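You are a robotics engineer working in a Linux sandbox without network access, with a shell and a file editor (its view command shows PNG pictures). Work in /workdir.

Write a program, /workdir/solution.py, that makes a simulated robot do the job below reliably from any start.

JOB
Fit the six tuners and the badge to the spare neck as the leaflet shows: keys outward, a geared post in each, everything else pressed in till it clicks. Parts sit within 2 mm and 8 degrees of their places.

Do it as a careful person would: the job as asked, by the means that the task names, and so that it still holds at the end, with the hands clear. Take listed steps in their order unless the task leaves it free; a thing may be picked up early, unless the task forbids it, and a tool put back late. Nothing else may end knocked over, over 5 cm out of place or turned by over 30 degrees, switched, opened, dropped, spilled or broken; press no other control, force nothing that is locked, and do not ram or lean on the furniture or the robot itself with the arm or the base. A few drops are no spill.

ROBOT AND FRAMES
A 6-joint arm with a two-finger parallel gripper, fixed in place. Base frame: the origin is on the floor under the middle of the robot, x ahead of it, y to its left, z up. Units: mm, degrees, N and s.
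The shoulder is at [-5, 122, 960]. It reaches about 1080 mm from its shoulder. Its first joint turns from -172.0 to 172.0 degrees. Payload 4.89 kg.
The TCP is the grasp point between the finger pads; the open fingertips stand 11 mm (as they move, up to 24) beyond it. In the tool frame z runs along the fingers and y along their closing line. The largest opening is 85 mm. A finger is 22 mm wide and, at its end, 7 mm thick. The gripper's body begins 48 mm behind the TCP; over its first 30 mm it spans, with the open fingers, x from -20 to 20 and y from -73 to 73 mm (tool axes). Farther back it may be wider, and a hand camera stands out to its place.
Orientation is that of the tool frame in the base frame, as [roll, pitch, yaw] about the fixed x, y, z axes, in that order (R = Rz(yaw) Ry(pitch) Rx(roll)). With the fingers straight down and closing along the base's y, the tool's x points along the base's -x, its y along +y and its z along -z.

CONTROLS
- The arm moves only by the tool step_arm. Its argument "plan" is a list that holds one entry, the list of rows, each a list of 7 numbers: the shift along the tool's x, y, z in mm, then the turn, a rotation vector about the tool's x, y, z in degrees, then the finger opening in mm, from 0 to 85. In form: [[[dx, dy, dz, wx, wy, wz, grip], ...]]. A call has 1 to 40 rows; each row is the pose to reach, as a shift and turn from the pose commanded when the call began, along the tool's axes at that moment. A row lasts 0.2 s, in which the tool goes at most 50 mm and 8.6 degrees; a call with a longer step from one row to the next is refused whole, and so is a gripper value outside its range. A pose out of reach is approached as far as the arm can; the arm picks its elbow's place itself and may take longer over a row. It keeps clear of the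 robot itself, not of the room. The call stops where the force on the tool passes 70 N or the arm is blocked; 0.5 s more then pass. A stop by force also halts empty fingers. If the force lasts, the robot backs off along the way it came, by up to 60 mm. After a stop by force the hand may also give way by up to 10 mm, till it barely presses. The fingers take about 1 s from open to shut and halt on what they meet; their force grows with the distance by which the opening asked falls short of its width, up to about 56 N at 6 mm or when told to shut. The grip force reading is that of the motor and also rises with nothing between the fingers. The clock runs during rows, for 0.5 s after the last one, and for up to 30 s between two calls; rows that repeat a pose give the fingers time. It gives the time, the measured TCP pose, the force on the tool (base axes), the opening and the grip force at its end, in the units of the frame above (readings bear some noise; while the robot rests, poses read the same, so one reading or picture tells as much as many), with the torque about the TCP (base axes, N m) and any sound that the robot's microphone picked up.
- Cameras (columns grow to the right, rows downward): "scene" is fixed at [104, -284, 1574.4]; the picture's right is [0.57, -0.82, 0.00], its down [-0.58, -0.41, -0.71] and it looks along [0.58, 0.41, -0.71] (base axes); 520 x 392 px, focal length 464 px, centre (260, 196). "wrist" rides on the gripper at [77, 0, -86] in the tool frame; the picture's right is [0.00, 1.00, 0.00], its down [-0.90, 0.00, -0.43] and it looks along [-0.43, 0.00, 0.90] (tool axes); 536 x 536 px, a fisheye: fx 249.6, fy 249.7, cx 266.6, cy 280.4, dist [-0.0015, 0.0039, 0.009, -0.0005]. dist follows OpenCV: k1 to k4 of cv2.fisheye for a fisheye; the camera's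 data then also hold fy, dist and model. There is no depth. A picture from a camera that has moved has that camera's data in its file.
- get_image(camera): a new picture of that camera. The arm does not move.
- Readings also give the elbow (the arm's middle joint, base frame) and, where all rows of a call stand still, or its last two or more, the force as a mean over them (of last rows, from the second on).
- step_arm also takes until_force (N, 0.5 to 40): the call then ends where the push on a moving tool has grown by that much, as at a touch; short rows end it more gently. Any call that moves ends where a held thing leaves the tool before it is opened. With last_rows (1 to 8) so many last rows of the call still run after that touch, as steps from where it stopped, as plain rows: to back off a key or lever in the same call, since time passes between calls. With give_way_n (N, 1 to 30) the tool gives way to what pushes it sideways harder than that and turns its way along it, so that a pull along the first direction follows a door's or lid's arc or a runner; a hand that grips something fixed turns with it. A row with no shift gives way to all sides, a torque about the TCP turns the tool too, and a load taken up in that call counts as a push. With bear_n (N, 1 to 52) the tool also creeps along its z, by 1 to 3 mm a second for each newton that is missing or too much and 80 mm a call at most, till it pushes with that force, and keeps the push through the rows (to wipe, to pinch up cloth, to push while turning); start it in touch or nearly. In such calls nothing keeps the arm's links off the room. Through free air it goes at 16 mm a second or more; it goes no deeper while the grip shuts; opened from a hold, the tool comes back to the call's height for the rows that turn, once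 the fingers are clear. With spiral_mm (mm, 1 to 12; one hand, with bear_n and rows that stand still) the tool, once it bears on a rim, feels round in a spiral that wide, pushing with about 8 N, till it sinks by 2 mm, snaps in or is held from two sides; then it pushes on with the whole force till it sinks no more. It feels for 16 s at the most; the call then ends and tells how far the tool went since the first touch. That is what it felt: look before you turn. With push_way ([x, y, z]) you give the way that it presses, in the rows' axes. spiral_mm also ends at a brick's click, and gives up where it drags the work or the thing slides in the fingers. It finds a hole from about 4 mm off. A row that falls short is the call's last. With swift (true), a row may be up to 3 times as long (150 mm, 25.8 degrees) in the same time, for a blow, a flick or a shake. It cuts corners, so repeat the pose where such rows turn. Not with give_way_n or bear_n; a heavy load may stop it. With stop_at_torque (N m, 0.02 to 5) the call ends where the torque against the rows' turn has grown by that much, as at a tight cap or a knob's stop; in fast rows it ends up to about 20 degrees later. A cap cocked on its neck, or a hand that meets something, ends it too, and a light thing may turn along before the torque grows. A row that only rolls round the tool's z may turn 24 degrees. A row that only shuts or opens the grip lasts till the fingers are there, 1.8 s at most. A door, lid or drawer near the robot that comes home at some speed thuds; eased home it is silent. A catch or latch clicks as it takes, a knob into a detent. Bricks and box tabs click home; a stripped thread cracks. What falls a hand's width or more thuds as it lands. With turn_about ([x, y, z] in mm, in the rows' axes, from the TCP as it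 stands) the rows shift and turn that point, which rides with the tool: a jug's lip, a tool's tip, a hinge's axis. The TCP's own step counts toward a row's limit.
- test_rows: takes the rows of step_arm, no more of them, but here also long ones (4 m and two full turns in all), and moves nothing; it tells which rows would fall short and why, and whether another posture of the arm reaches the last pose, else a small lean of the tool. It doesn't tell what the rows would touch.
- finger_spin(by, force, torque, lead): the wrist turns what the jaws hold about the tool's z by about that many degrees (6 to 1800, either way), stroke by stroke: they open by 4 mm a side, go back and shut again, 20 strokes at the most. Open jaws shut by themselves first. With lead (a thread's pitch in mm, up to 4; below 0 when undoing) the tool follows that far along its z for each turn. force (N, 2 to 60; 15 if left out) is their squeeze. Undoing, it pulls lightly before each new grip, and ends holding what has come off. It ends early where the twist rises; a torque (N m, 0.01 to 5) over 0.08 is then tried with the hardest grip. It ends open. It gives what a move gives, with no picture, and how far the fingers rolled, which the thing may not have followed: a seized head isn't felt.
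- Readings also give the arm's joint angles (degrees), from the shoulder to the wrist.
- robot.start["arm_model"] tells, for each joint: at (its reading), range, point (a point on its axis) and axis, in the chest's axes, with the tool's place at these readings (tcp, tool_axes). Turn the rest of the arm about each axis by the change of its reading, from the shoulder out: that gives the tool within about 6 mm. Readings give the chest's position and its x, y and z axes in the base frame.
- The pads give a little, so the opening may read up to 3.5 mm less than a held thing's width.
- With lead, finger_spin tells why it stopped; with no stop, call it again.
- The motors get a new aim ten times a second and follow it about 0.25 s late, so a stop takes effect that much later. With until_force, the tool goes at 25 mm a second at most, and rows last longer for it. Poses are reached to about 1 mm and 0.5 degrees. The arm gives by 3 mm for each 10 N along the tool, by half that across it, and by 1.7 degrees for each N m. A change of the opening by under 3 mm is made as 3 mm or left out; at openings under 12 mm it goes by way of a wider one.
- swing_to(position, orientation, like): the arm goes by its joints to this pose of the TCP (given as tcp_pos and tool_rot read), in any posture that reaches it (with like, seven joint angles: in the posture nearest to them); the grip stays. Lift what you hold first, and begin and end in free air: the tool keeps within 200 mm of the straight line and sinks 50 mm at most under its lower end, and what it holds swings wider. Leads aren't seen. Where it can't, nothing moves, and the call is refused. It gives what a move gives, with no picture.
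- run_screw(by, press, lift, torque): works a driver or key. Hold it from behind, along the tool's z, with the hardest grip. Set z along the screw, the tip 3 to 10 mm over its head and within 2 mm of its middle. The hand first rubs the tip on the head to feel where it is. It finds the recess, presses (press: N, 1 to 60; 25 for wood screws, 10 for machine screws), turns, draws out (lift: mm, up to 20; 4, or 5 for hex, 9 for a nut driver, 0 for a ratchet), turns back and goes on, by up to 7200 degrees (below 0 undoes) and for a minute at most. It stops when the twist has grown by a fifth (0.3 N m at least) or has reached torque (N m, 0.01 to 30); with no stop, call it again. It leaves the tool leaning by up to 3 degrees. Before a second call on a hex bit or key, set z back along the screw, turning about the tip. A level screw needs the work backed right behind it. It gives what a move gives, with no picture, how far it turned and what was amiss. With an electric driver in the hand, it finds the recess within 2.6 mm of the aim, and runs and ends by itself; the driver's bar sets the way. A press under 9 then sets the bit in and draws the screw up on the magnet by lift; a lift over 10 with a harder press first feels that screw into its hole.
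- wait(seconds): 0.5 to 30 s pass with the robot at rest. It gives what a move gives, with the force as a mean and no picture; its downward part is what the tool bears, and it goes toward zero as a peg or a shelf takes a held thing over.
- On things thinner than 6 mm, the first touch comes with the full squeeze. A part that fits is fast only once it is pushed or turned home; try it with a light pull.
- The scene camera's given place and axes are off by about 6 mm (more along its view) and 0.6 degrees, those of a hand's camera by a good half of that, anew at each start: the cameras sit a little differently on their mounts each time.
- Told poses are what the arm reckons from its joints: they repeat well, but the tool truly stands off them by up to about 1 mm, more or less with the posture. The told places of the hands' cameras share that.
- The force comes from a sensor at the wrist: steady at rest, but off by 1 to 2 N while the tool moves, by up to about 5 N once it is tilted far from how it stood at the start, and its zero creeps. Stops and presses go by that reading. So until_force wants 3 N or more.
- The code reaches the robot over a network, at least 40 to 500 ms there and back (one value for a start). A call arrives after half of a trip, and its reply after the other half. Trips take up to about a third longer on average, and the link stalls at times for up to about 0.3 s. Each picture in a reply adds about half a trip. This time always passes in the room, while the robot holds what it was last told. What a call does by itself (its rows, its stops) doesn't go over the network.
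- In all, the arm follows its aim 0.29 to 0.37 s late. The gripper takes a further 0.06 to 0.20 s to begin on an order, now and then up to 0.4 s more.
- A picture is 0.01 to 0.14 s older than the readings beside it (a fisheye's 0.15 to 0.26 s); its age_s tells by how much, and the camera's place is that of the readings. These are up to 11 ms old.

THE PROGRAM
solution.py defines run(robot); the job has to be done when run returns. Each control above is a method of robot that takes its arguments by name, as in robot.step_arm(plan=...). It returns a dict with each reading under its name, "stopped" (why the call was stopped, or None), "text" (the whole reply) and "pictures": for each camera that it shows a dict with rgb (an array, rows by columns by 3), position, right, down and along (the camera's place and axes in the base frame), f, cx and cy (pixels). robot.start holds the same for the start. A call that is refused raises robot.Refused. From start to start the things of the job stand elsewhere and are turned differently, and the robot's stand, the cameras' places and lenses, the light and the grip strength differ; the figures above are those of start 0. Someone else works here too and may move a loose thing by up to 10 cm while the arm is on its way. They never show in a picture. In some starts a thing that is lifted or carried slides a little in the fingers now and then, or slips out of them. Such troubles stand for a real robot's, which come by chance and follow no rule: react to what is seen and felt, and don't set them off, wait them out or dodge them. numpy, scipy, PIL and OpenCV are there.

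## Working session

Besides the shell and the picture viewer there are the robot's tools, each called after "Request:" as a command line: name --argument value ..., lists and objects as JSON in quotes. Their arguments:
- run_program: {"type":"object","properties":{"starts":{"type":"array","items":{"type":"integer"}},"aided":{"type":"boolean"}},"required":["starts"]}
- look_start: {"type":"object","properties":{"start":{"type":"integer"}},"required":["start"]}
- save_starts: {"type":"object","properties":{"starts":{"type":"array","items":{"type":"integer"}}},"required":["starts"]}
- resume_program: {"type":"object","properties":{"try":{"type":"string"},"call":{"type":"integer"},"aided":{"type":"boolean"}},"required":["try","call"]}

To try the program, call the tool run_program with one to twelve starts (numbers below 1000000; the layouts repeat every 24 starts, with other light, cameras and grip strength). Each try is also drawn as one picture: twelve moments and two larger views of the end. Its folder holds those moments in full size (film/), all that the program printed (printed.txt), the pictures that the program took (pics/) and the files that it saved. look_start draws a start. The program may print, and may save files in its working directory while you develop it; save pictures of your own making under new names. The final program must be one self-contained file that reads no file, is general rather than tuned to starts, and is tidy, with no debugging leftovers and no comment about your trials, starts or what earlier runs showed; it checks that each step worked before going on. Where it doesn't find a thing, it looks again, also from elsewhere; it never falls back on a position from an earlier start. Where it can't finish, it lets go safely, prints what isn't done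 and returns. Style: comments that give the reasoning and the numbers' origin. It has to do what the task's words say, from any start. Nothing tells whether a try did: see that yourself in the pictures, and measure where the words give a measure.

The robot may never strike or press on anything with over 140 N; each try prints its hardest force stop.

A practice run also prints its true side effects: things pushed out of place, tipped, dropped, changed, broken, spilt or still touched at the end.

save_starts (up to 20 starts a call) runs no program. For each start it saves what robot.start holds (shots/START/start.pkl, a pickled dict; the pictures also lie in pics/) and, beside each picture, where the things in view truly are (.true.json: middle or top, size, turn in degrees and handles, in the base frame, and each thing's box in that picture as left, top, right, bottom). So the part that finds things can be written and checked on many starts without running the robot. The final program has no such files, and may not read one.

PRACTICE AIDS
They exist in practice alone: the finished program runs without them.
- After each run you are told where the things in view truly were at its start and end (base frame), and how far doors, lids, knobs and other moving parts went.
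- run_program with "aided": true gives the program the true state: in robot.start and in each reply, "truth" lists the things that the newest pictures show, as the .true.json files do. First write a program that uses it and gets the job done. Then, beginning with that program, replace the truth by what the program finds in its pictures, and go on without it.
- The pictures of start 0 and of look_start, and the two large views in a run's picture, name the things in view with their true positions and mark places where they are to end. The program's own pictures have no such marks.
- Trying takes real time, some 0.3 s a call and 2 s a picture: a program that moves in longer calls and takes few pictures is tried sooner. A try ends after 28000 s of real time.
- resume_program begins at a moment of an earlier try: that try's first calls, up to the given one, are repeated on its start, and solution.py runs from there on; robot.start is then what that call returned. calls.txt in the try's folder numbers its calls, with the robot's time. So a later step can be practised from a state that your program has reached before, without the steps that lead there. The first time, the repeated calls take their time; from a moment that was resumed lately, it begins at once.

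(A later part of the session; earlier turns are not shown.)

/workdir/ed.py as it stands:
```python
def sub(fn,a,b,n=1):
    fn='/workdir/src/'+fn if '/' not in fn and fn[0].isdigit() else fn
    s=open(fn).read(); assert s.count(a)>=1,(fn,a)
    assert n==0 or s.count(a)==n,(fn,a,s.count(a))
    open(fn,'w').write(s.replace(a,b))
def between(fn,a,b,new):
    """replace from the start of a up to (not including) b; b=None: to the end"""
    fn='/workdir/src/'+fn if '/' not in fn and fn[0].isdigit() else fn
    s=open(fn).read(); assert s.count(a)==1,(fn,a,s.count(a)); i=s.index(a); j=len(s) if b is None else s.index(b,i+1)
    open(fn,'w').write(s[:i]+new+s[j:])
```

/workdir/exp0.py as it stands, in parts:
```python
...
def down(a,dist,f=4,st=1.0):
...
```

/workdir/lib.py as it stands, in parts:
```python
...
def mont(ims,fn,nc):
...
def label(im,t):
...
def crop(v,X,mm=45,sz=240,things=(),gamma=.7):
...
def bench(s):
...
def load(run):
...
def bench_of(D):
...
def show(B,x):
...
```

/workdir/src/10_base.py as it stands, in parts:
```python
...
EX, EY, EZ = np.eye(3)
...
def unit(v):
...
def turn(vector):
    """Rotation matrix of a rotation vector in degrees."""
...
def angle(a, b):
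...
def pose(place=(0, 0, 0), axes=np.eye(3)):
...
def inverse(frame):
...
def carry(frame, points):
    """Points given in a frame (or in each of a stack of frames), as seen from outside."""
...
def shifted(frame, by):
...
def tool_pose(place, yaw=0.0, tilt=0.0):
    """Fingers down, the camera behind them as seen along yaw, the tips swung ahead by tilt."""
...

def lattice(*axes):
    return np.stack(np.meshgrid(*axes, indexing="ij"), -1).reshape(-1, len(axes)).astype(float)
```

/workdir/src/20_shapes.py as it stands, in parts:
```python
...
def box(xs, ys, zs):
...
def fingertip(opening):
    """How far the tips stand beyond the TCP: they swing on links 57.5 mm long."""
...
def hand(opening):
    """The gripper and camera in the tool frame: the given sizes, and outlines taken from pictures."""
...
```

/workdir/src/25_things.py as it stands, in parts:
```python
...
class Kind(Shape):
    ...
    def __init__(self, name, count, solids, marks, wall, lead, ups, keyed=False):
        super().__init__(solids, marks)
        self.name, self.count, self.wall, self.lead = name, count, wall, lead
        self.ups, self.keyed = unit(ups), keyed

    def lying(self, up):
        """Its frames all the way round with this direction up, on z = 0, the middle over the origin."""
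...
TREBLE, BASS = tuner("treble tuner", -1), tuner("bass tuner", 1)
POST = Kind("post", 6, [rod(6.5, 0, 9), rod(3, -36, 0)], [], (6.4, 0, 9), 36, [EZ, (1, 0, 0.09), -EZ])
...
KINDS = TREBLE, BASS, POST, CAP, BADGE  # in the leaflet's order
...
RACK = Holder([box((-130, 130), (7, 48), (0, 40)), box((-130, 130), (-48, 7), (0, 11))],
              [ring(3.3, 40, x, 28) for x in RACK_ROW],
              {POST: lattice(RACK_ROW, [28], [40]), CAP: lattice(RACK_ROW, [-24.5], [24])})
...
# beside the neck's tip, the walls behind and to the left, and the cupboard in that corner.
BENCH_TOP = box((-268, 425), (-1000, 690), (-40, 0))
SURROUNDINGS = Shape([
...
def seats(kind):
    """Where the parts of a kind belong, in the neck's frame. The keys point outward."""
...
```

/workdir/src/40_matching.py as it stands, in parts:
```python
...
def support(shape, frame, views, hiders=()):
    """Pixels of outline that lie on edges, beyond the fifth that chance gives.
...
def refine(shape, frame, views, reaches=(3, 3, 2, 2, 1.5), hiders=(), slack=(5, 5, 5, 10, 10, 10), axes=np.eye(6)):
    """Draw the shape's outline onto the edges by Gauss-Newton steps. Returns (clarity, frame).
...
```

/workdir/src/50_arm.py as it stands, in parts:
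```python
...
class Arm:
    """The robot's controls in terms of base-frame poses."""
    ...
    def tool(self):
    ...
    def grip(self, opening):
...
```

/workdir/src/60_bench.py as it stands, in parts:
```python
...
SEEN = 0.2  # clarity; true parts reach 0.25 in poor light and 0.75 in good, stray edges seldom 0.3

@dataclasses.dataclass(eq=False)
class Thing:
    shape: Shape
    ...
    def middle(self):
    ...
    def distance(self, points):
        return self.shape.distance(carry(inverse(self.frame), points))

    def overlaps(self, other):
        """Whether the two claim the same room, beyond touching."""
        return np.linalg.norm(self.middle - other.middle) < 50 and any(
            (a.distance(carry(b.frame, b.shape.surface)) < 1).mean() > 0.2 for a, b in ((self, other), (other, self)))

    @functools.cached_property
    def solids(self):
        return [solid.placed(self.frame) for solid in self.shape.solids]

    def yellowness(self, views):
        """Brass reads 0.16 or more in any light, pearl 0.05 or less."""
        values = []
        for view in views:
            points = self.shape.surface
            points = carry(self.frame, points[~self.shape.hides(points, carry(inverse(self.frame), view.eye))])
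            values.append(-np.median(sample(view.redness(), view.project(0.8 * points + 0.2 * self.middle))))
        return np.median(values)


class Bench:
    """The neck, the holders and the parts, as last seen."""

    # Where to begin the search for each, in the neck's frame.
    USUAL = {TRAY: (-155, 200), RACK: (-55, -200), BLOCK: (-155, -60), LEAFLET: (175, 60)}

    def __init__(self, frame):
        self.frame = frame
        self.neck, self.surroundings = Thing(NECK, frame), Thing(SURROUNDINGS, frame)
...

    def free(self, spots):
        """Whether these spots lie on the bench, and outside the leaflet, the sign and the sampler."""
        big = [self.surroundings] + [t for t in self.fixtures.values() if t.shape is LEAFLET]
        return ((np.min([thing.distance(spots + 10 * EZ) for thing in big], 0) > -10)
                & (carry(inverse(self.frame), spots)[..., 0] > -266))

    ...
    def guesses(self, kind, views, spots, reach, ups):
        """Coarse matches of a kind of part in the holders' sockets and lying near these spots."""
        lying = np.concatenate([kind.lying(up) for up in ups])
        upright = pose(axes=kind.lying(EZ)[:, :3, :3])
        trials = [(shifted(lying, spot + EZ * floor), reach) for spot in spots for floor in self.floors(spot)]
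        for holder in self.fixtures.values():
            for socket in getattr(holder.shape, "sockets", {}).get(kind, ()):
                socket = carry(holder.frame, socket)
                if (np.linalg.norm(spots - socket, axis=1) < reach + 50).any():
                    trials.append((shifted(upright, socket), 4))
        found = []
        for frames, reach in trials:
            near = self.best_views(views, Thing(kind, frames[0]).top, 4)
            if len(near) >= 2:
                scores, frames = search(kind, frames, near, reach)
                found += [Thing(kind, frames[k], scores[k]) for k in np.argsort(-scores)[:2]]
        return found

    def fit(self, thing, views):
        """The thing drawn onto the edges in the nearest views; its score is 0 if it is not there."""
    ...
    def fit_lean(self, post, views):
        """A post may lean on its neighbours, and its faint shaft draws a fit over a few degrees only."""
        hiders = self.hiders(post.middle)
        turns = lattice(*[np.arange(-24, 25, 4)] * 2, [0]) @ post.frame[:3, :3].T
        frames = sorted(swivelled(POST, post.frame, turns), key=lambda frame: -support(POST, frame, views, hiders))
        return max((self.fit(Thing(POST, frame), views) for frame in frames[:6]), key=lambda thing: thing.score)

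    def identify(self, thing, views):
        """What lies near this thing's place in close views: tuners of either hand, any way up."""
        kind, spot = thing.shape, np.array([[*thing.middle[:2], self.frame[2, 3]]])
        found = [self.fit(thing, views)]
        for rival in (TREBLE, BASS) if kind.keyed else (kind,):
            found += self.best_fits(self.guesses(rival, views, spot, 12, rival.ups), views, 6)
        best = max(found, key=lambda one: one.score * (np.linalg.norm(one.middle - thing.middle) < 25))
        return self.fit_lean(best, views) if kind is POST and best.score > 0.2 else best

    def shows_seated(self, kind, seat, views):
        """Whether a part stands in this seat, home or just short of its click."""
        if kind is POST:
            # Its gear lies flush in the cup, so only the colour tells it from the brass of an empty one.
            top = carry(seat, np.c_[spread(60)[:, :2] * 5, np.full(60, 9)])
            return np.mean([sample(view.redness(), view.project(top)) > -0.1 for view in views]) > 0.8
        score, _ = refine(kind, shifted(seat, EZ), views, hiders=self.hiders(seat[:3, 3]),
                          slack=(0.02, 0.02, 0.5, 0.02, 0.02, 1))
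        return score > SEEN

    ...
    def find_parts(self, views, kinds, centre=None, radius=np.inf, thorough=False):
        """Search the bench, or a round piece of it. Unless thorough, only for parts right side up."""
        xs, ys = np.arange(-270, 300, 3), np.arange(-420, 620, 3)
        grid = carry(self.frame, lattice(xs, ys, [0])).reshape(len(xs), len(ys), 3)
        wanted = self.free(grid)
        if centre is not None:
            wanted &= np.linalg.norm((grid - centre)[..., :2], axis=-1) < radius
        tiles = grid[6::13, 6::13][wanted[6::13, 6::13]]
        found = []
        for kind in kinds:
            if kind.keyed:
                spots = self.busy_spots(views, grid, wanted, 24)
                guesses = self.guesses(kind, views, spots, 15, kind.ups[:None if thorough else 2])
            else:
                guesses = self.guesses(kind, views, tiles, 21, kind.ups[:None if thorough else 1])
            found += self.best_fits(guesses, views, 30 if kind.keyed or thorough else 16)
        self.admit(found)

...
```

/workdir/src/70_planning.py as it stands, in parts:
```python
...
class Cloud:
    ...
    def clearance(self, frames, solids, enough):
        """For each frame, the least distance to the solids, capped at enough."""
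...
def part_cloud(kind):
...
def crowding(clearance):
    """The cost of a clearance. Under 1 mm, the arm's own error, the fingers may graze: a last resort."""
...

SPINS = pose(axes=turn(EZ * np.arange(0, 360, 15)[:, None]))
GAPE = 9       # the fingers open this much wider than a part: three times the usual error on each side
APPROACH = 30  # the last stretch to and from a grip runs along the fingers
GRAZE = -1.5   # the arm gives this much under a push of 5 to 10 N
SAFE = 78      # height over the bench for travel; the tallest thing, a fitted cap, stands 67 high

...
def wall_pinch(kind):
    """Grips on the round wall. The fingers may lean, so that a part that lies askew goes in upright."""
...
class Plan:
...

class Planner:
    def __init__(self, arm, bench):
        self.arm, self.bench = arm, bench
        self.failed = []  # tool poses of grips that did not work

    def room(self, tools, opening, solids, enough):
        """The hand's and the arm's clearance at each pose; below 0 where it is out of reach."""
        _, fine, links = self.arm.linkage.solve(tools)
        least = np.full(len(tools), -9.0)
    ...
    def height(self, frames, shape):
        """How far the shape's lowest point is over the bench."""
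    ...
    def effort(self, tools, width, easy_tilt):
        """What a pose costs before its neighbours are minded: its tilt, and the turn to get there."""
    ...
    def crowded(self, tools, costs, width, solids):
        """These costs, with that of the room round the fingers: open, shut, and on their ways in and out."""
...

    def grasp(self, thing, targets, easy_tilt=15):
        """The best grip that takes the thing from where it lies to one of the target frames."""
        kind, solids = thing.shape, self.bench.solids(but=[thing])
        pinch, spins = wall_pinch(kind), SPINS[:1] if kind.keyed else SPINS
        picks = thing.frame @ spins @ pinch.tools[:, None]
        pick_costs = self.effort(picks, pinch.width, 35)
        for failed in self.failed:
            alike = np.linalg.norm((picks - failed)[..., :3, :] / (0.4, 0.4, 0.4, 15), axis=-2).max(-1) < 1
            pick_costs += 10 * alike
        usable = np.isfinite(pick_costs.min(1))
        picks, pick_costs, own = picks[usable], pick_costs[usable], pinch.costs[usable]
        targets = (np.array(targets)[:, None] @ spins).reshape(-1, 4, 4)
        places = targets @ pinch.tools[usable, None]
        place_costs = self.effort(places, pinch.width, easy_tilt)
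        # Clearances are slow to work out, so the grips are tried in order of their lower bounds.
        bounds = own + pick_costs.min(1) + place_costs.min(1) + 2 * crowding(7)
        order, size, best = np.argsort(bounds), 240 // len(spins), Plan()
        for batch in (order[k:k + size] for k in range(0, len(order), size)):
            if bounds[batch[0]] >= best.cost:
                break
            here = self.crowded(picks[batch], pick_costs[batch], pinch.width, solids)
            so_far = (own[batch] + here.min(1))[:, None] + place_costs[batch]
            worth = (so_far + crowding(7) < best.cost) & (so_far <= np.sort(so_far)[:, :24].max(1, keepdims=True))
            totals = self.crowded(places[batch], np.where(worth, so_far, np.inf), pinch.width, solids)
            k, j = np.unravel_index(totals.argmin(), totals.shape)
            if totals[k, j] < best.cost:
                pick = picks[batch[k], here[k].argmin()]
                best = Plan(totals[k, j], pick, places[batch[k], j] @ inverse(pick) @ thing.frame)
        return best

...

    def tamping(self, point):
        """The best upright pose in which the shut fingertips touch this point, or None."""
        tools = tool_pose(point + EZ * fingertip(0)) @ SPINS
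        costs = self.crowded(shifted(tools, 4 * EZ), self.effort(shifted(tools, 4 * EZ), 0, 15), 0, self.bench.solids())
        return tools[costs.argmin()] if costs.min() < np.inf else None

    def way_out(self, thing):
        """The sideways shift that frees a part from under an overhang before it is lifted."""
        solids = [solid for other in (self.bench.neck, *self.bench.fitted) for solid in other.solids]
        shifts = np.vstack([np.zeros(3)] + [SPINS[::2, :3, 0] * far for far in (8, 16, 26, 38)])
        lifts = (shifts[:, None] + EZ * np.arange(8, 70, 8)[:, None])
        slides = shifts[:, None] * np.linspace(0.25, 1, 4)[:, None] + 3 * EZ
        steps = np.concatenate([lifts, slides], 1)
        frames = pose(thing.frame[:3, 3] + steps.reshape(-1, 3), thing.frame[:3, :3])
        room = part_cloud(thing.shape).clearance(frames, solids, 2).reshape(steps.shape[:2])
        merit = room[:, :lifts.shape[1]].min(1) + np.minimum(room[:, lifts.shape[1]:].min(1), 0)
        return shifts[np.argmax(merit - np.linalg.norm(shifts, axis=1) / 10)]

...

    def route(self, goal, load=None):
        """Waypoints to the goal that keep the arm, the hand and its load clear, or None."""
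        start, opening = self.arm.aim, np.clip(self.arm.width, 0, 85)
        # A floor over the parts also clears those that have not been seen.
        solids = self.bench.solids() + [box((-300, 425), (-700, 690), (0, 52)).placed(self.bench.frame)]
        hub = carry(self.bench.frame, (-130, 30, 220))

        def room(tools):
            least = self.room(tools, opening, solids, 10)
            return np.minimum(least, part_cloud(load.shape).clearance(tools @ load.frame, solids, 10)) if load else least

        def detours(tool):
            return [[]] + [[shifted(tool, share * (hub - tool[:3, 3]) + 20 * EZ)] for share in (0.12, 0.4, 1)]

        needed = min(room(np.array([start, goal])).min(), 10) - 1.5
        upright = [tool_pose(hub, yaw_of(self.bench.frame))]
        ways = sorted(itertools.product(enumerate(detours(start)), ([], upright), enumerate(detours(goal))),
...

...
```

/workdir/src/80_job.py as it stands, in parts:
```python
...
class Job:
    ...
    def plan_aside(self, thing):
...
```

View /workdir/v/a.png

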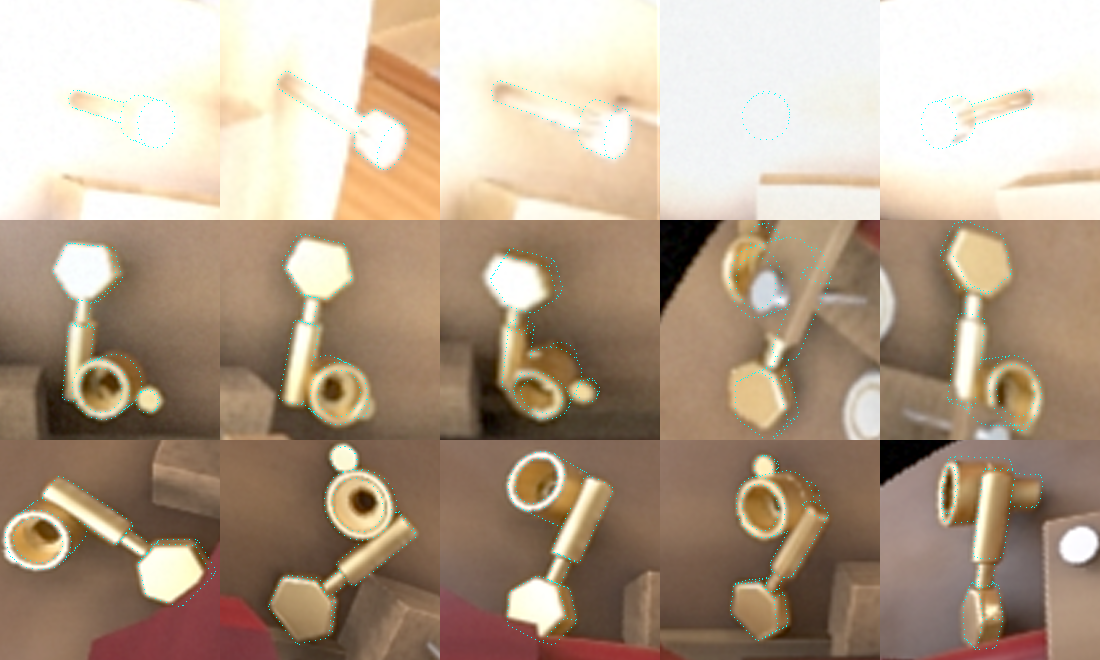

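```bash
cd /workdir && export OMP_NUM_THREADS=1 OPENBLAS_NUM_THREADS=1; python - <<'E'
from ed import *
between('60_bench.py','    def identify(','    def shows_seated(','''    def identify(self, thing, views):
        """What lies near this thing's place in close views: tuners of either hand, any way up."""
        kind, spot = thing.shape, np.array([[*thing.middle[:2], self.frame[2, 3]]])
        guesses = [thing]
        for rival in (TREBLE, BASS) if kind.keyed else (kind,):
            for up in rival.ups:
                guesses += sorted(self.guesses(rival, views, spot, 12, [up]), key=lambda one: -one.score)[:1]
        found = [self.fit(guess, views) for guess in guesses]
        if kind is POST:
            found.append(self.fit_lean(max(found, key=lambda one: one.score), views))
        found = [one for one in found if one.score > SEEN and np.linalg.norm(one.middle - thing.middle) < 25]
        hiders = self.hiders(thing.middle)
        return max(found, key=lambda one: support(one.shape, one.frame, views, hiders), default=None)

''')
sub('60_bench.py','''        return max((self.fit(Thing(POST, frame), views) for frame in frames[:6]), key=lambda thing: thing.score)''','''        fits = [self.fit(Thing(POST, frame), views) for frame in frames[:6]]
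        return max(fits, key=lambda fit: support(POST, fit.frame, views, hiders))''')
sub('60_bench.py','spots, 15, kind.ups','spots, 24, kind.ups')
sub('60_bench.py','30 if kind.keyed or thorough else 16)','60 if thorough else 30)')
E
cat >> lib.py <<'E'
class FakeRobot:
    def __init__(s,n): s.start=pickle.load(open(f'/workdir/shots/{n}/start.pkl','rb'))
def job_of(n,B):
    arm=Arm(FakeRobot(n)); J=Job(arm,B.frame); J.bench.fixtures,J.bench.loose=B.fixtures,B.loose; return J
E
cat > t_b.py <<'E'
from lib import *
r=sys.argv[1]; D=load(r); P=pickle.load(open(f'runs/{r}/drop.pkl','rb')); B=bench_of(D)
B.loose=[Thing(KINDS[k],f,s) for k,f,s in pickle.load(open(f'/tmp/close_{r}.pkl','rb'))]; J=job_of(int(r[-1]),B)
for x in B.loose:
    k=x.shape; J.bench.fitted=[] if k.keyed else [Thing(kind, B.frame @ seat) for kind in (TREBLE, BASS) for seat in seats(kind)]
    t0=time.time(); p=J.planner.grasp(x,[shifted(B.frame@seats(k)[0],EZ*10.5*(k is POST))]); a=J.plan_aside(x) if p.cost>12 else Plan()
    print(show(B,x),'direct %.1f aside %.1f'%(p.cost,a.cost),a.target is not None and 'to tilt %.0f'%angle(a.target[:3,2],EZ),'%.0fs'%(time.time()-t0))
E
for r in 013_start1 013_start4; do (python t_drop.py $r c > /tmp/c$r; python t_b.py $r > /tmp/o$r 2>&1) & done; wait; cat /tmp/c013_start4 | tail -9; cat /tmp/o013*
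```

```text
3 <bass tuner [  36.4 -115.9    9.5] tilt 109 key -99 s0.46> truth d1.2 tilt 109 1.3s
3 <treble tuner [-110.5  435.6   11.7] tilt 109 key 82 s0.36> ?? 1.2s
3 <bass tuner [-73.6  59.5  11.7] tilt 45 key 87 s0.53> truth d1.2 tilt 47 1.4s
3 <cap [ -76.4 -119.7    3.3] tilt 0 key 90 s0.71> truth d1.2 tilt 0 0.3s
3 <cap [ 73.7 159.6   4.2] tilt 180 key 90 s0.63> truth d0.8 tilt 180 0.3s
3 <cap [-114.8 -221.    22.8] tilt 0 key 90 s0.42> truth d0.9 tilt 0 0.3s
3 <cap [-112.7 -105.5   11.1] tilt 90 key -24 s0.39> truth d1.4 tilt 90 0.3s
3 <cap [-101.4  -46.     3.3] tilt 0 key 90 s0.60> truth d1.5 tilt 0 0.3s
3 <cap [121.8  55.5   3.9] tilt 180 key 90 s0.59> truth d0.5 tilt 180 0.3s
<post [ 90.1 254.9  23. ] tilt 0 key 90 s0.46> direct 5.1 aside inf False 2s
<post [-178.5  386.1    6.2] tilt 85 key 50 s0.46> direct 47.7 aside 9.4 to tilt 0 2s
<post [-51.9 -73.6   5.6] tilt 86 key -142 s0.54> direct inf aside inf False 0s
<post [89.4 30.9 22.6] tilt 1 key 90 s0.54> direct 5.1 aside inf False 3s
<post [-107.7  -23.7    5.7] tilt 84 key -69 s0.54> direct inf aside 6.3 to tilt 85 1s
<post [ -74.5 -124.9   22.8] tilt 1 key 90 s0.47> direct 5.1 aside inf False 3s
<treble tuner [-97.8 394.2  10.1] tilt 21 key 169 s0.65> direct 8.1 aside inf False 2s
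<treble tuner [-133.   -94.    11.7] tilt 170 key -177 s0.61> direct inf aside 12.7 to tilt 169 0s
<treble tuner [-247.7  149.5    9.6] tilt 20 key -81 s0.44> direct 6.9 aside inf False 0s
<bass tuner [-106.1  472.2   12.3] tilt 46 key 49 s0.56> direct 9.3 aside inf False 2s
<bass tuner [164.3 228.1  10.3] tilt 108 key 81 s0.52> direct inf aside inf False 0s
<bass tuner [-58.8 213.1  12.2] tilt 47 key -150 s0.62> direct 65.8 aside 57.1 to tilt 16 1s
<cap [-122.7   27.1    3.9] tilt 0 key 90 s0.67> direct 9.8 aside inf False 1s
<cap [ 59.7 -41.7   4. ] tilt 0 key 90 s0.67> direct inf aside inf False 0s
<cap [-80.1 259.    4. ] tilt 0 key 90 s0.68> direct 9.3 aside inf False 2s
<cap [-82.6 -49.6   4. ] tilt 0 key 90 s0.68> direct 16.7 aside 13.6 to tilt 0 2s
<post [  90.2 -120.6   22.3] tilt 0 key 90 s0.44> direct 5.1 aside inf False 4s
<post [-126.8    3.9    6. ] tilt 90 key 161 s0.46> direct 26.5 aside 11.4 to tilt 0 1s
<post [-131.6  418.6   12.3] tilt 105 key 92 s0.49> direct 49.5 aside 10.8 to tilt 0 1s
<post [129.9 230.3   5.2] tilt 85 key -164 s0.54> direct inf aside inf False 0s
<post [71.9 13.   5.4] tilt 85 key -25 s0.47> direct inf aside inf False 0s
<post [ 71.  187.8   4.9] tilt 85 key 80 s0.56> direct inf aside inf False 0s
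<treble tuner [ 77.2 260.8  11.9] tilt 47 key -103 s0.53> direct 9.0 aside inf False 4s
<treble tuner [-144.4  172.3   22.1] tilt 2 key -4 s0.53> direct 6.6 aside inf False 1s
<treble tuner [ 92.1 -37.5  12.2] tilt 47 key 153 s0.63> direct 17.4 aside 9.8 to tilt 16 1s
<bass tuner [  36.4 -115.9    9.5] tilt 109 key -99 s0.46> direct inf aside inf False 3s
<treble tuner [-110.5  435.6   11.7] tilt 109 key 82 s0.36> direct inf aside inf False 0s
<bass tuner [-73.6  59.5  11.7] tilt 45 key 87 s0.53> direct 8.8 aside inf False 1s
<cap [ -76.4 -119.7    3.3] tilt 0 key 90 s0.71> direct 10.7 aside inf False 2s
<cap [ 73.7 159.6   4.2] tilt 180 key 90 s0.63> direct inf aside 10.0 to tilt 180 2s
<cap [-114.8 -221.    22.8] tilt 0 key 90 s0.42> direct 7.3 aside inf False 6s
<cap [-112.7 -105.5   11.1] tilt 90 key -24 s0.39> direct 53.5 aside 4.4 to tilt 90 1s
<cap [-101.4  -46.     3.3] tilt 0 key 90 s0.60> direct 9.9 aside inf False 1s
<cap [121.8  55.5   3.9] tilt 180 key 90 s0.59> direct inf aside 8.1 to tilt 180 1s
```

```bash
cd /workdir && export OMP_NUM_THREADS=1 OPENBLAS_NUM_THREADS=1; cat > t_b.py <<'E'
from lib import *
D=load('013_start1'); B=bench_of(D); J=job_of(1,B); spot=carry(B.frame,(-140,440,0))
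J.bench.fitted=[Thing(kind, B.frame @ seat) for kind in (TREBLE, BASS) for seat in seats(kind)]
for k in eval(sys.argv[1]):
    if k.keyed: J.bench.fitted=J.bench.fitted[:4]
    print(k.name,[round(float(angle(u,EZ))) for u in k.ups])
    for u in k.ups:
        if u[2]>.9: continue
        L=k.lying(u); f=L[np.argmin(L[:,0,2])] if abs(u[2])<.9 else L[np.argmax(abs(L[:,1,1]))]
        x=Thing(k,shifted(f,spot)); o=f'  from {angle(u,EZ):.0f}: direct %.0f |'%J.planner.grasp(x,[shifted(B.frame@seats(k)[-1],EZ*h*(k is POST)) for h in (10.5,18)]).cost
        for w in k.ups:
            if w[2]>u[2]+.05: o+=f' to {angle(w,EZ):.0f}: '+'/'.join('%.0f'%J.planner.grasp(x,shifted(k.lying(w)[::4],spot+EZ*h),35).cost for h in (0,4,8))
        print(o,flush=True)
E
python t_b.py "[BASS]" > /tmp/o1 & python t_b.py "[POST,CAP,BADGE]" > /tmp/o2; wait; cat /tmp/o1 /tmp/o2
```

```text
bass tuner [21, 47, 16, 50, 109, 169, 90]
  from 47: direct 8 | to 21: 6/6/6 to 16: 7/7/7
  from 50: direct 12 | to 21: 11/11/10 to 16: 9/9/9
  from 109: direct inf | to 21: inf/inf/inf to 47: inf/inf/inf to 16: inf/inf/inf to 50: inf/inf/inf to 90: inf/inf/inf
  from 169: direct inf | to 21: inf/inf/inf to 47: inf/inf/inf to 16: inf/inf/inf to 50: inf/inf/inf to 109: inf/inf/inf to 90: inf/inf/inf
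  from 90: direct inf | to 21: inf/inf/inf to 47: inf/inf/inf to 16: inf/inf/inf to 50: inf/inf/inf
post [0, 85, 180]
  from 85: direct 20 | to 0: 10/10/10
  from 180: direct inf | to 0: inf/inf/inf to 85: inf/inf/15
cap [0, 180, 90]
  from 180: direct inf | to 0: inf/inf/inf to 90: 27/18/15
  from 90: direct 19 | to 0: 27/15/11
badge [0, 48, 180, 90]
  from 48: direct 11 | to 0: 7/6/6
  from 180: direct inf | to 0: inf/inf/inf to 48: inf/inf/inf to 90: 27/18/15
  from 90: direct 39 | to 0: 13/11/9 to 48: 6/5/5
```

```bash
cd /workdir && export OMP_NUM_THREADS=1 OPENBLAS_NUM_THREADS=1; cat > t_a.py <<'E'
from lib import *
ims=[]; S=[]
for r in ('012_start1','012_start2','012_start3','012_start4','013_start1','013_start4'):
    D=load(r); B=bench_of(D) if D['fixtures'] else Bench(D['neck']); o=[]
    for i,k,a,b in D['last']:
        v=D['V'][i]; t=Thing(KINDS[k],a); H=B.hiders(t.middle)
        s,f=refine(KINDS[k],a,[v],hiders=H,slack=(2, 2, 0.02, 0.02, 0.02, 3)); o.append('%d'%(100*s))
        if s<.3: ims.append(label(crop(v,t.middle,40,200,[Thing(KINDS[k],f)]),f'{r[2:]} {i} {s:.2f}'))
    print(r,*o)
mont(ims,'v/a.png',5)
E
python t_a.py
```

```text
012_start1 59 61 64 42 62 66 53 56 46 27 45 53
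012_start2 60 60 56 45 63 63 57 45 47 29 49 46 52 50 47 58 56 52 55 41
012_start3 34 49 52 50 56 58 50 16
012_start4 45 63 69 65 62 68 52 59 37 58 62 46 3
013_start1 51 46 56 33 54 46 58 55 61 51 58 55 71 5 61 67 40
013_start4 53 45 41 49 29 40 42 51 41 54 49 48 57 64 11 63 31
```

View /workdir/v/a.png

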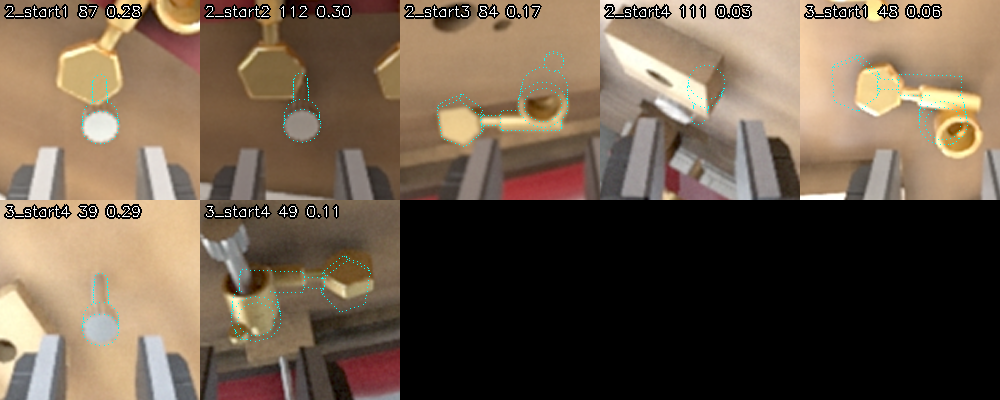

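```bash
cd /workdir && cp -r src /tmp/src_013 && python - <<'E'
from ed import *
P='70_planning.py'
between(P,'@dataclasses.dataclass\nclass Plan:','class Planner:','''@functools.cache
def end_pinch(kind):
    """Grips from the back of a tuner's cup to the end of its key. They roll over one that lies on its back."""
    cup, key = kind.solids[0], kind.solids[4]
    back, end = -cup.radius, key.corners[:, 1].max()
    # The pads cover both the cup's middle and the key's nearer corner, 4.7 mm beside it.
    anchor = (key.corners[:, 0].mean() / 4, (back + end) / 2, (key.low + key.high) / 2)
    width = round(end - back)
    lean, aside, depth = lattice(np.arange(0, 360, 15), [-5, 0, 5], [5, 8]).T
    tools = pose(anchor, turn(EY * lean[:, None])) @ pose(np.c_[aside, 0 * aside, depth - fingertip(width)])
    return Pinch(width, np.concatenate([tools, tools @ SPINS[12]]), np.tile(12 / depth + abs(aside) / 5, 2))


@dataclasses.dataclass
class Plan:
    cost: float = np.inf
    pick: np.ndarray = None    # the tool's pose as it grips
    target: np.ndarray = None  # the part's frame as it is let go
    width: int = 0             # between the pads; 0 if the shut fingers drag the part


''')
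between(P,'    def grasp(','    def tamping(','''    def setting(self, places, width, easy_tilt, costs):
        return self.effort(places, width, easy_tilt) + costs

    def grasp(self, thing, pinch, targets, costs, easy_tilt, best):
        """The best grip that takes the thing to one of the targets, which cost so much, if it beats the best so far."""
        solids, spins = self.bench.solids(but=[thing]), thing.shape.spins
        picks = thing.frame @ spins @ pinch.tools[:, None]
        pick_costs = self.effort(picks, pinch.width, 35) + self.setbacks(picks) + pinch.costs[:, None]
        least = 2 * crowding(7)
        usable = pick_costs.min(1) + costs.min() + least < best.cost
        picks, pick_costs = picks[usable], pick_costs[usable]
        places = targets @ pinch.tools[usable, None]
        place_costs = self.effort(places, pinch.width, easy_tilt) + costs
        # Clearances are slow to work out, so the grips are tried in order of their lower bounds.
        bounds = pick_costs.min(1) + place_costs.min(1) + least
        order, size = np.argsort(bounds), 240 // len(spins)
        for batch in (order[k:k + size] for k in range(0, len(order), size)):
            if bounds[batch[0]] >= best.cost:
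                break
            here = self.crowded(picks[batch], pick_costs[batch], pinch.width, solids)
            so_far = here.min(1)[:, None] + place_costs[batch]
            worth = (so_far + crowding(7) < best.cost) & (so_far <= np.sort(so_far)[:, :32].max(1, keepdims=True))
            totals = self.crowded(places[batch], np.where(worth, so_far, np.inf), pinch.width, solids)
            k, j = np.unravel_index(totals.argmin(), totals.shape)
            if totals[k, j] < best.cost:
                pick = picks[batch[k], here[k].argmin()]
                best = Plan(totals[k, j], pick, places[batch[k], j] @ inverse(pick) @ thing.frame, pinch.width)
        return best

    def fitting(self, thing, seat):
        """The best way to take the thing straight to its seat."""
        kind = thing.shape
        # The fingers are wider than the cup, so they let a post go with its gear over the rim, more so if they lean.
        targets, costs = raised(seat @ kind.spins, (10.5, 17) if kind is POST else (0,))
        return self.grasp(thing, wall_pinch(kind), targets, costs, 15, Plan())

    def setting_aside(self, thing, limit=np.inf):
        """The best way to lay the thing in the open, more upright if it needs that, for under this cost."""
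        kind, best = thing.shape, Plan(limit)
        for targets, costs in self.rests(kind):
            for pinch in (wall_pinch, end_pinch) if kind.keyed else (wall_pinch,):
                best = self.grasp(thing, pinch(kind), targets, costs, 35, best)
        return Plan() if best.pick is None else best

    def laying_down(self, load, width, rests):
        """The best of these rests for a part that is in the hand already, or None."""
        targets, costs = (np.concatenate(column) for column in zip(*rests))
        tools = targets @ inverse(load.frame)
        costs = self.crowded(tools, self.effort(tools, width, 35) + costs, width, self.bench.solids())
        return targets[costs.argmin()] if costs.min() < np.inf else None

    def dragging(self, thing):
        """Where the shut fingertips can bear on the thing, and where they then draw it to get it into the open."""
        solids = self.bench.solids(but=[thing])
        points = carry(thing.frame, thing.shape.surface)
        # Points that face up, off the edges; the highest in each 6 mm square.
        tops = points[thing.distance(points - 2.5 * EZ) < -1.5]
        tops = tops[np.argsort(-tops[:, 2])]
        tops = tops[np.unique(np.rint(tops[:, :2] / 6), axis=0, return_index=True)[1]]
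        # A tilted fingertip bears with its rear edge.
        stances = np.array([tool_pose((0, 0, 0), yaw, tilt) @ pose((-11 * np.sign(tilt), 0, -fingertip(0)))
                            for yaw, tilt in lattice(np.arange(0, 360, 15), [0, 12, 24, 36, -12, -24])])
        tools = np.concatenate([shifted(stances, top) for top in tops])
        costs = self.effort(tools, 0, 35) + self.setbacks(tools) + np.repeat(
            (points[:, 2].max() - tops[:, 2]) / 4 + np.linalg.norm(tops - thing.middle, axis=1) / 10, len(stances))
        costs = self.crowded(tools, costs, 0, solids)
        order = np.argsort(costs)[:min(np.isfinite(costs).sum(), 60)]
        tools, costs = tools[order], costs[order]
        shifts = np.concatenate([SPINS[:, :3, 0] * far for far in (20, 35, 55)])
        shifts = shifts[self.passable(thing, shifts + 2 * EZ, 2 * EZ, solids)]
        # It is the round wall that has to come into the open.
        gains = self.openness(carry(thing.frame, np.zeros(3)) + shifts, solids) - np.linalg.norm(shifts, axis=1) / 6
        best = Plan()
        for k in np.argsort(-gains)[:12 * bool(len(tools))]:
            room = np.min([self.room(shifted(tools, share * shifts[k]), 0, solids, 7) for share in (0.3, 0.6, 1)], 0)
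            totals = costs + crowding(room) + (OPEN - gains[k]) / 4
            if totals.min() < best.cost:
                best = Plan(totals.min(), tools[totals.argmin()], shifted(thing.frame, shifts[k]))
        return best

''')
sub(P,'''    def setting(self, places, width, easy_tilt, costs):
        return self.effort(places, width, easy_tilt) + costs
''','''    def setbacks(self, tools):
        """The cost of being within 15 mm and about 25 degrees of grips that did not work."""
        return sum(10 * (np.linalg.norm((tools - failed)[..., :3, :] / (0.4, 0.4, 0.4, 15), axis=-2).max(-1) < 1)
                   for failed in self.failed)
''')
between(P,'    def way_out(','    def route(','''    def passable(self, thing, ends, starts, solids):
        """Whether the thing can move straight between these offsets without getting tighter than it lies."""
        steps = starts + (ends - starts) * np.linspace(0, 1, 13)[:, None, None]
        frames = pose(thing.frame[:3, 3] + steps.reshape(-1, 3), thing.frame[:3, :3])
        room = part_cloud(thing.shape).clearance(frames, solids[1:], 1.5).reshape(steps.shape[:2])
        return room.min(0) > np.maximum(room[0], -2) - 0.5

    def way_out(self, thing, tool, width):
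        """Two offsets to pass before the part is lifted: a little up, then sideways.

        That frees it from under an overhang, and leaves the bench's edge, over which a part would be lost if it fell.
        """
        solids = self.bench.solids(but=[thing])
        shifts = np.vstack([np.zeros(3)] + [SPINS[::2, :3, 0] * far for far in (8, 16, 26, 40, 65, 100)])
        # Just off the ground, or over the tray or the rack.
        rises = np.repeat([3, 25, 45], len(shifts))[:, None] * EZ
        ends = rises + np.tile(shifts, (3, 1))
        stops = 0 * ends + 1.5 * EZ, rises, ends, ends * (1, 1, 0) + 70 * EZ
        blocked = sum(~self.passable(thing, b, a, solids) for a, b in zip(stops[1:], stops[2:]))
        # A part in a socket must first rise out of it.
        blocked += ~self.passable(thing, rises, stops[0], solids) & (thing.middle[2] - self.bench.frame[2, 3] < 18)
        offsets = np.stack([(rises + ends) / 2, ends, ends + 15 * EZ, ends + 35 * EZ])
        room = self.room(pose(tool[:3, 3] + offsets.reshape(-1, 3), tool[:3, :3]), width, solids, 4)
        inland = carry(inverse(self.bench.frame), thing.middle + np.stack([rises, ends]))[..., 0] - EDGE
        peril = np.maximum(120 - inland, 0) / 15
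        costs = (20 * blocked + np.minimum(crowding(room.reshape(4, -1).min(0)), 60) + peril[1]
                 + rises[:, 2] / SAFE * peril[0] + np.linalg.norm(ends, axis=1) / 40)
        return rises[costs.argmin()], ends[costs.argmin()]

    def openness(self, points, solids):
        """How much room there is over these places, up to OPEN. The bench's edge counts at half its distance."""
        points = points * (1, 1, 0) + (self.bench.frame[2, 3] + np.array([10, 35, 60]))[:, None, None] * EZ
        room = np.min([solid.distance(points).min(0) for solid in solids[1:]], 0)
        return np.minimum(np.minimum(room, OPEN), (carry(inverse(self.bench.frame), points[0])[:, 0] - EDGE) / 2)

    def free_spots(self, count):
        """Open places on the near side of the bench, to lay a part down."""
        spots = carry(self.bench.frame, lattice(np.arange(-215, -70, 10), np.arange(-130, 520, 10), [0]))
        far = np.maximum(np.linalg.norm(spots - self.arm.linkage.base, axis=1) - 750, 0)
        merit, chosen = self.openness(spots, self.bench.solids()) - far / 5, []
        for _ in range(count):
            chosen.append(spots[merit.argmax()])
            merit[np.linalg.norm(spots - chosen[-1], axis=1) < 60] = -np.inf
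        return chosen

    def rests(self, kind):
        """Groups of frames in which a part can be let go, with the cost of the work that is then left."""
        bench, spots = self.bench, self.free_spots(2)
        if kind is POST and RACK in bench.fixtures:
            holes = carry(bench.fixtures[RACK].frame, RACK.sockets[POST])
            holes = [hole for hole in holes if all(thing.distance(hole + 4 * EZ) > 12 for thing in bench.loose)]
            if holes:
                yield raised((pose(np.array(holes))[:, None] @ SPINS[::2]).reshape(-1, 4, 4), [6])
        for up in sorted(kind.ups, key=lambda up: -up[2]):
            frames = kind.lying(up)
            frames = frames[::4] if len(frames) > 1 else frames @ SPINS[::2]
            # The next grip comes from the part's top side, and there is room for the hand toward the robot.
            frames = frames[frames[:, :3, 2] @ bench.frame[:3, 0] < 0.1]
            # A post that stands on the bench may topple.
            stands = kind is POST and abs(up[2]) > 0.9
            targets, costs = raised(np.concatenate([shifted(frames, spot) for spot in spots]), (0, 4, 8)[:3 - 2 * stands])
            # A grip can right a part by 50 degrees on its way to the seat; 90 more take another grip.
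            yield targets, costs + max(angle(up, EZ) - 22, 0) / 3 + 8 * stands

''')
sub(P,'''SAFE = 78 ''','''OPEN = 50      # with this much room round a part, any grip will do
SAFE = 78 ''')
sub(P,'''@dataclasses.dataclass
class Pinch:''','''def raised(frames, heights):
    """The frames at each of these heights, and what the longer fall from the higher ones costs."""
    return (np.concatenate([shifted(frames, height * EZ) for height in heights]),
            np.repeat(0.5 * (np.array(heights) - heights[0]), len(frames)))


@dataclasses.dataclass
class Pinch:''')
sub(P,'''SPINS = pose(axes=turn(EZ * np.arange(0, 360, 15)[:, None]))
''','')
sub('10_base.py','''def lattice(*axes):''','''SPINS = pose(axes=turn(EZ * np.arange(0, 360, 15)[:, None]))


def lattice(*axes):''')
sub('25_things.py','''        self.ups, self.keyed = unit(ups), keyed
''','''        self.ups, self.keyed = unit(ups), keyed
        self.spins = SPINS[:1] if keyed else SPINS  # the turns that leave it looking the same
''')
sub('25_things.py','''BENCH_TOP = box((-268, 425)''','''EDGE = -268
BENCH_TOP = box((EDGE, 425)''')
sub('60_bench.py','[..., 0] > -266))','[..., 0] > EDGE))')
E
cat > t_b.py <<'E'
from lib import *
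r=sys.argv[1]; D=load(r); P=pickle.load(open(f'runs/{r}/drop.pkl','rb')); B=bench_of(D)
B.loose=[Thing(KINDS[k],f,s) for k,f,s in pickle.load(open(f'/tmp/close_{r}.pkl','rb'))]; J=job_of(int(r[-1]),B); Pl=J.planner
for x in list(B.loose):
    k=x.shape; J.bench.fitted=[] if k.keyed else [Thing(kind, B.frame @ seat) for kind in (TREBLE, BASS) for seat in seats(kind)]
    keep=J.bench.loose; J.bench.loose=[t for t in keep if t is not x and t.shape is k][:2]+[x]; o=show(B,x); t0=time.time()
    for n in range(5):
        p=Pl.fitting(x,B.frame@seats(k)[0]); a=Pl.setting_aside(x,p.cost-10); a.cost+=10
        d=Pl.dragging(x) if min(p.cost,a.cost)>35 else Plan(); d.cost+=(25 if not(k is POST and x.frame[2,2]>.9) else 60)+max(angle(x.frame[:3,2],EZ)-22,0)/3
        b=min((p,a,d),key=lambda z:z.cost)
        if b.cost==np.inf: o+=' STUCK'; break
        if b is not d: w=Pl.way_out(x,b.pick,b.width); o+=f" out{(B.frame[:3,:3].T@w[1]).round()}" if np.linalg.norm(w[1])>4 else ''
        o+=f" {'fit' if b is p else 'aside' if b is a else 'drag'}(%.0f w%d t%.0f)"%(b.cost,b.width,angle(b.pick[:3,2],-EZ))
        if b is p: break
        y=Thing(k,b.target)
        if b is a: y=Thing(k,shifted(b.target,-EZ*min(Pl.height(b.target,k),8)))
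        J.bench.loose[-1]=x=y; o+=f'->{carry(inverse(B.frame),x.middle).round()[:2]} {angle(x.frame[:3,2],EZ):.0f}'
    J.bench.loose=keep; print(o,'%.0fs'%(time.time()-t0),flush=True)
E
export OMP_NUM_THREADS=1 OPENBLAS_NUM_THREADS=1; for r in 013_start1 013_start4; do timeout 560 python t_b.py $r > /tmp/o$r 2>&1 & done; wait; cat /tmp/o013*
```

```text
<post [ 90.1 254.9  23. ] tilt 0 key 90 s0.46> fit(5 w13 t0) 2s
<post [-178.5  386.1    6.2] tilt 85 key 50 s0.46> out[26. -0.  3.] fit(24 w13 t35) 1s
<post [-51.9 -73.6   5.6] tilt 86 key -142 s0.54> STUCK 1s
<post [89.4 30.9 22.6] tilt 1 key 90 s0.54> fit(5 w13 t1) 3s
<post [-107.7  -23.7    5.7] tilt 84 key -69 s0.54> aside(38 w13 t6)->[-135. -130.] 85 fit(18 w13 t55) 5s
<post [ -74.5 -124.9   22.8] tilt 1 key 90 s0.47> fit(5 w13 t1) 3s
<treble tuner [-97.8 394.2  10.1] tilt 21 key 169 s0.65> fit(8 w18 t12) 3s
<treble tuner [-133.   -94.    11.7] tilt 170 key -177 s0.61> out[-7. -4.  3.] aside(72 w18 t29)->[ -75. -130.] 169 aside(67 w18 t11)->[-85.  -0.] 169 aside(67 w18 t11)->[ -75. -120.] 169 aside(67 w18 t11)->[-85.   0.] 169 aside(67 w18 t11)->[ -75. -120.] 169 28s
<treble tuner [-247.7  149.5    9.6] tilt 20 key -81 s0.44> out[100.  -0.  25.] fit(7 w18 t20) 1s
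<bass tuner [-106.1  472.2   12.3] tilt 46 key 49 s0.56> fit(9 w18 t36) 3s
<bass tuner [164.3 228.1  10.3] tilt 108 key 81 s0.52> drag(60 w0 t12)->[145. 233.] 108 drag(59 w0 t12)->[145. 253.] 108 drag(59 w0 t12)->[145. 273.] 108 drag(59 w0 t12)->[125. 273.] 108 drag(59 w0 t12)->[145. 273.] 108 6s
<bass tuner [-58.8 213.1  12.2] tilt 47 key -150 s0.62> drag(41 w0 t0)->[-78. 208.] 47 fit(11 w18 t28) 6s
<cap [-122.7   27.1    3.9] tilt 0 key 90 s0.67> fit(10 w22 t0) 1s
<cap [ 59.7 -41.7   4. ] tilt 0 key 90 s0.67> STUCK 1s
<cap [-80.1 259.    4. ] tilt 0 key 90 s0.68> fit(9 w22 t0) 2s
<cap [-82.6 -49.6   4. ] tilt 0 key 90 s0.68> out[-4.  7.  3.] fit(10 w22 t0) 1s
<post [  90.2 -120.6   22.3] tilt 0 key 90 s0.44> fit(5 w13 t0) 3s
<post [-126.8    3.9    6. ] tilt 90 key 161 s0.46> fit(21 w13 t50) 1s
<post [-131.6  418.6   12.3] tilt 105 key 92 s0.49> fit(26 w13 t55) 1s
<post [129.9 230.3   5.2] tilt 85 key -164 s0.54> drag(55 w0 t24)->[ 82. 258.] 85 aside(27 w13 t25)->[-196. -162.] 0 out[65. -0. 45.] fit(8 w13 t0) 4s
<post [71.9 13.   5.4] tilt 85 key -25 s0.47> STUCK 1s
<post [ 71.  187.8   4.9] tilt 85 key 80 s0.56> drag(51 w0 t0)->[ 89. 218.] 85 fit(26 w13 t35) 4s
<treble tuner [ 77.2 260.8  11.9] tilt 47 key -103 s0.53> fit(9 w18 t37) 3s
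<treble tuner [-144.4  172.3   22.1] tilt 2 key -4 s0.53> out[ 0.  0. 25.] fit(7 w18 t2) 1s
<treble tuner [ 92.1 -37.5  12.2] tilt 47 key 153 s0.63> fit(17 w18 t14) 1s
<bass tuner [  36.4 -115.9    9.5] tilt 109 key -99 s0.46> drag(62 w0 t12)->[  67. -133.] 109 drag(62 w0 t0)->[  81. -119.] 109 drag(61 w0 t0)->[  67. -133.] 109 drag(62 w0 t0)->[  81. -119.] 109 drag(61 w0 t0)->[  67. -133.] 109 12s
<treble tuner [-110.5  435.6   11.7] tilt 109 key 82 s0.36> drag(59 w0 t0)->[-96. 450.] 109 drag(59 w0 t0)->[-96. 470.] 109 drag(59 w0 t0)->[-96. 490.] 109 drag(59 w0 t0)->[-101.  509.] 109 drag(60 w0 t12)->[-81. 509.] 109 5s
<bass tuner [-73.6  59.5  11.7] tilt 45 key 87 s0.53> fit(9 w18 t36) 1s
<cap [ -76.4 -119.7    3.3] tilt 0 key 90 s0.71> fit(10 w22 t0) 1s
<cap [ 73.7 159.6   4.2] tilt 180 key 90 s0.63> aside(70 w22 t0)->[-185.   10.] 180 out[40. -0.  3.] aside(52 w22 t40)->[-135.   -0.] 90 fit(18 w22 t50) 9s
<cap [-114.8 -221.    22.8] tilt 0 key 90 s0.42> fit(7 w22 t0) 4s
<cap [-112.7 -105.5   11.1] tilt 90 key -24 s0.39> aside(28 w22 t30)->[-185.   10.] 0 out[40. -0.  3.] fit(9 w22 t0) 3s
<cap [-101.4  -46.     3.3] tilt 0 key 90 s0.60> fit(10 w22 t0) 1s
<cap [121.8  55.5   3.9] tilt 180 key 90 s0.59> aside(71 w22 t0)->[-185.   10.] 180 out[40. -0.  3.] aside(52 w22 t40)->[-135.   -0.] 90 fit(18 w22 t50) 11s
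```

```bash
cd /workdir && export OMP_NUM_THREADS=1 OPENBLAS_NUM_THREADS=1; python - <<'E'
from ed import *
P='70_planning.py'
between(P,'        # Just off the ground, or over','        offsets = np.stack','''        # Just off the ground, or over the tray or the rack; in any case out of its socket.
        rises = np.maximum([3, 25, 45], (thing.shape.lead + 5) * self.bench.in_socket(thing))
        rises = np.repeat(rises, len(shifts))[:, None] * EZ
        ends = rises + np.tile(shifts, (3, 1))
        stops = 0 * ends + 1.5 * EZ, rises, ends, ends * (1, 1, 0) + 70 * EZ
        blocked = sum(~self.passable(thing, end, start, solids) for start, end in zip(stops, stops[1:]))
''')
sub('60_bench.py','''    def free(self, spots):''','''    def sockets(self, kind):
        """Where a kind of part can stand in the holders."""
        return [carry(holder.frame, socket) for holder in self.fixtures.values()
                for socket in getattr(holder.shape, "sockets", {}).get(kind, ())]

    def in_socket(self, thing):
        return any(np.linalg.norm(socket - thing.frame[:3, 3]) < 6 for socket in self.sockets(thing.shape))

    def free(self, spots):''')
between('60_bench.py','        for holder in self.fixtures.values():\n            for socket in getattr(holder.shape, "sockets", {}).get(kind, ()):\n                socket =','        found = []\n        for frames, reach','''        trials += [(shifted(upright, socket), 4) for socket in self.sockets(kind)
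                   if (np.linalg.norm(spots - socket, axis=1) < reach + 50).any()]
''')
between(P,'        if kind is POST and RACK in bench.fixtures:','        for up in sorted(kind.ups','''        if kind is POST:
            holes = [hole for hole in bench.sockets(POST) if all(thing.distance(hole + 4 * EZ) > 12 for thing in bench.loose)]
            if holes:
                yield raised((pose(np.array(holes))[:, None] @ SPINS[::2]).reshape(-1, 4, 4), [6])
''')
E
cat > t_a.py <<'E'
from lib import *
D=load('013_start1'); B=bench_of(D); J=job_of(1,B); spot=carry(B.frame,(-140,440,0)); Pl=J.planner; k=BASS; p=end_pinch(k)
print(p.width,len(p.tools))
for u in k.ups:
    f=shifted(k.lying(u)[0],spot); T=f@p.tools; tl=angle(T[:,:3,2],-EZ); h=Pl.height(T,hand(61)[0]); room=Pl.room(T,61,J.bench.solids(),7)
    m=tl<63
    print(round(angle(u,EZ)),'y tilt %.0f'%np.degrees(np.arcsin(u[1])),'anchor h %.1f'%(carry(f,(-2.9,16.9,5))[2]-spot[2]),'best h',h[m].max().round(1),'n ok',(m&(h>.9)).sum(),'tilts',np.unique(tl[m&(h>.9)].round()),room[m&(h>.9)].max(initial=-9).round(1))
E
python t_a.py
```

```text
52 288
21 y tilt -8 anchor h 12.1 best h 3.3 n ok 18 tilts [ 9. 13. 21. 27. 35.] 3.3
47 y tilt 7 anchor h 13.7 best h 5.6 n ok 42 tilts [ 8. 15. 18. 29. 32. 44. 47. 59. 62.] 5.6
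16 y tilt -16 anchor h 10.7 best h -2.8 n ok 0 tilts [] -9.0
50 y tilt -20 anchor h 9.7 best h -6.5 n ok 0 tilts [] -9.0
109 y tilt -20 anchor h 8.6 best h -7.7 n ok 0 tilts [] -9.0
169 y tilt -10 anchor h 8.1 best h -1.9 n ok 0 tilts [] -9.0Traceback (most recent call last):
  File "/workdir/t_a.py", line 7, in <module>
    print(round(angle(u,EZ)),'y tilt %.0f'%np.degrees(np.arcsin(u[1])),'anchor h %.1f'%(carry(f,(-2.9,16.9,5))[2]-spot[2]),'best h',h[m].max().round(1),'n ok',(m&(h>.9)).sum(),'tilts',np.unique(tl[m&(h>.9)].round()),room[m&(h>.9)].max(initial=-9).round(1))
                                                                                                                                    ~~~~~~~~^^
    return umr_maximum(a, axis, None, out, keepdims, initial, where)
ValueError: zero-size array to reduction operation maximum which has no identity
```

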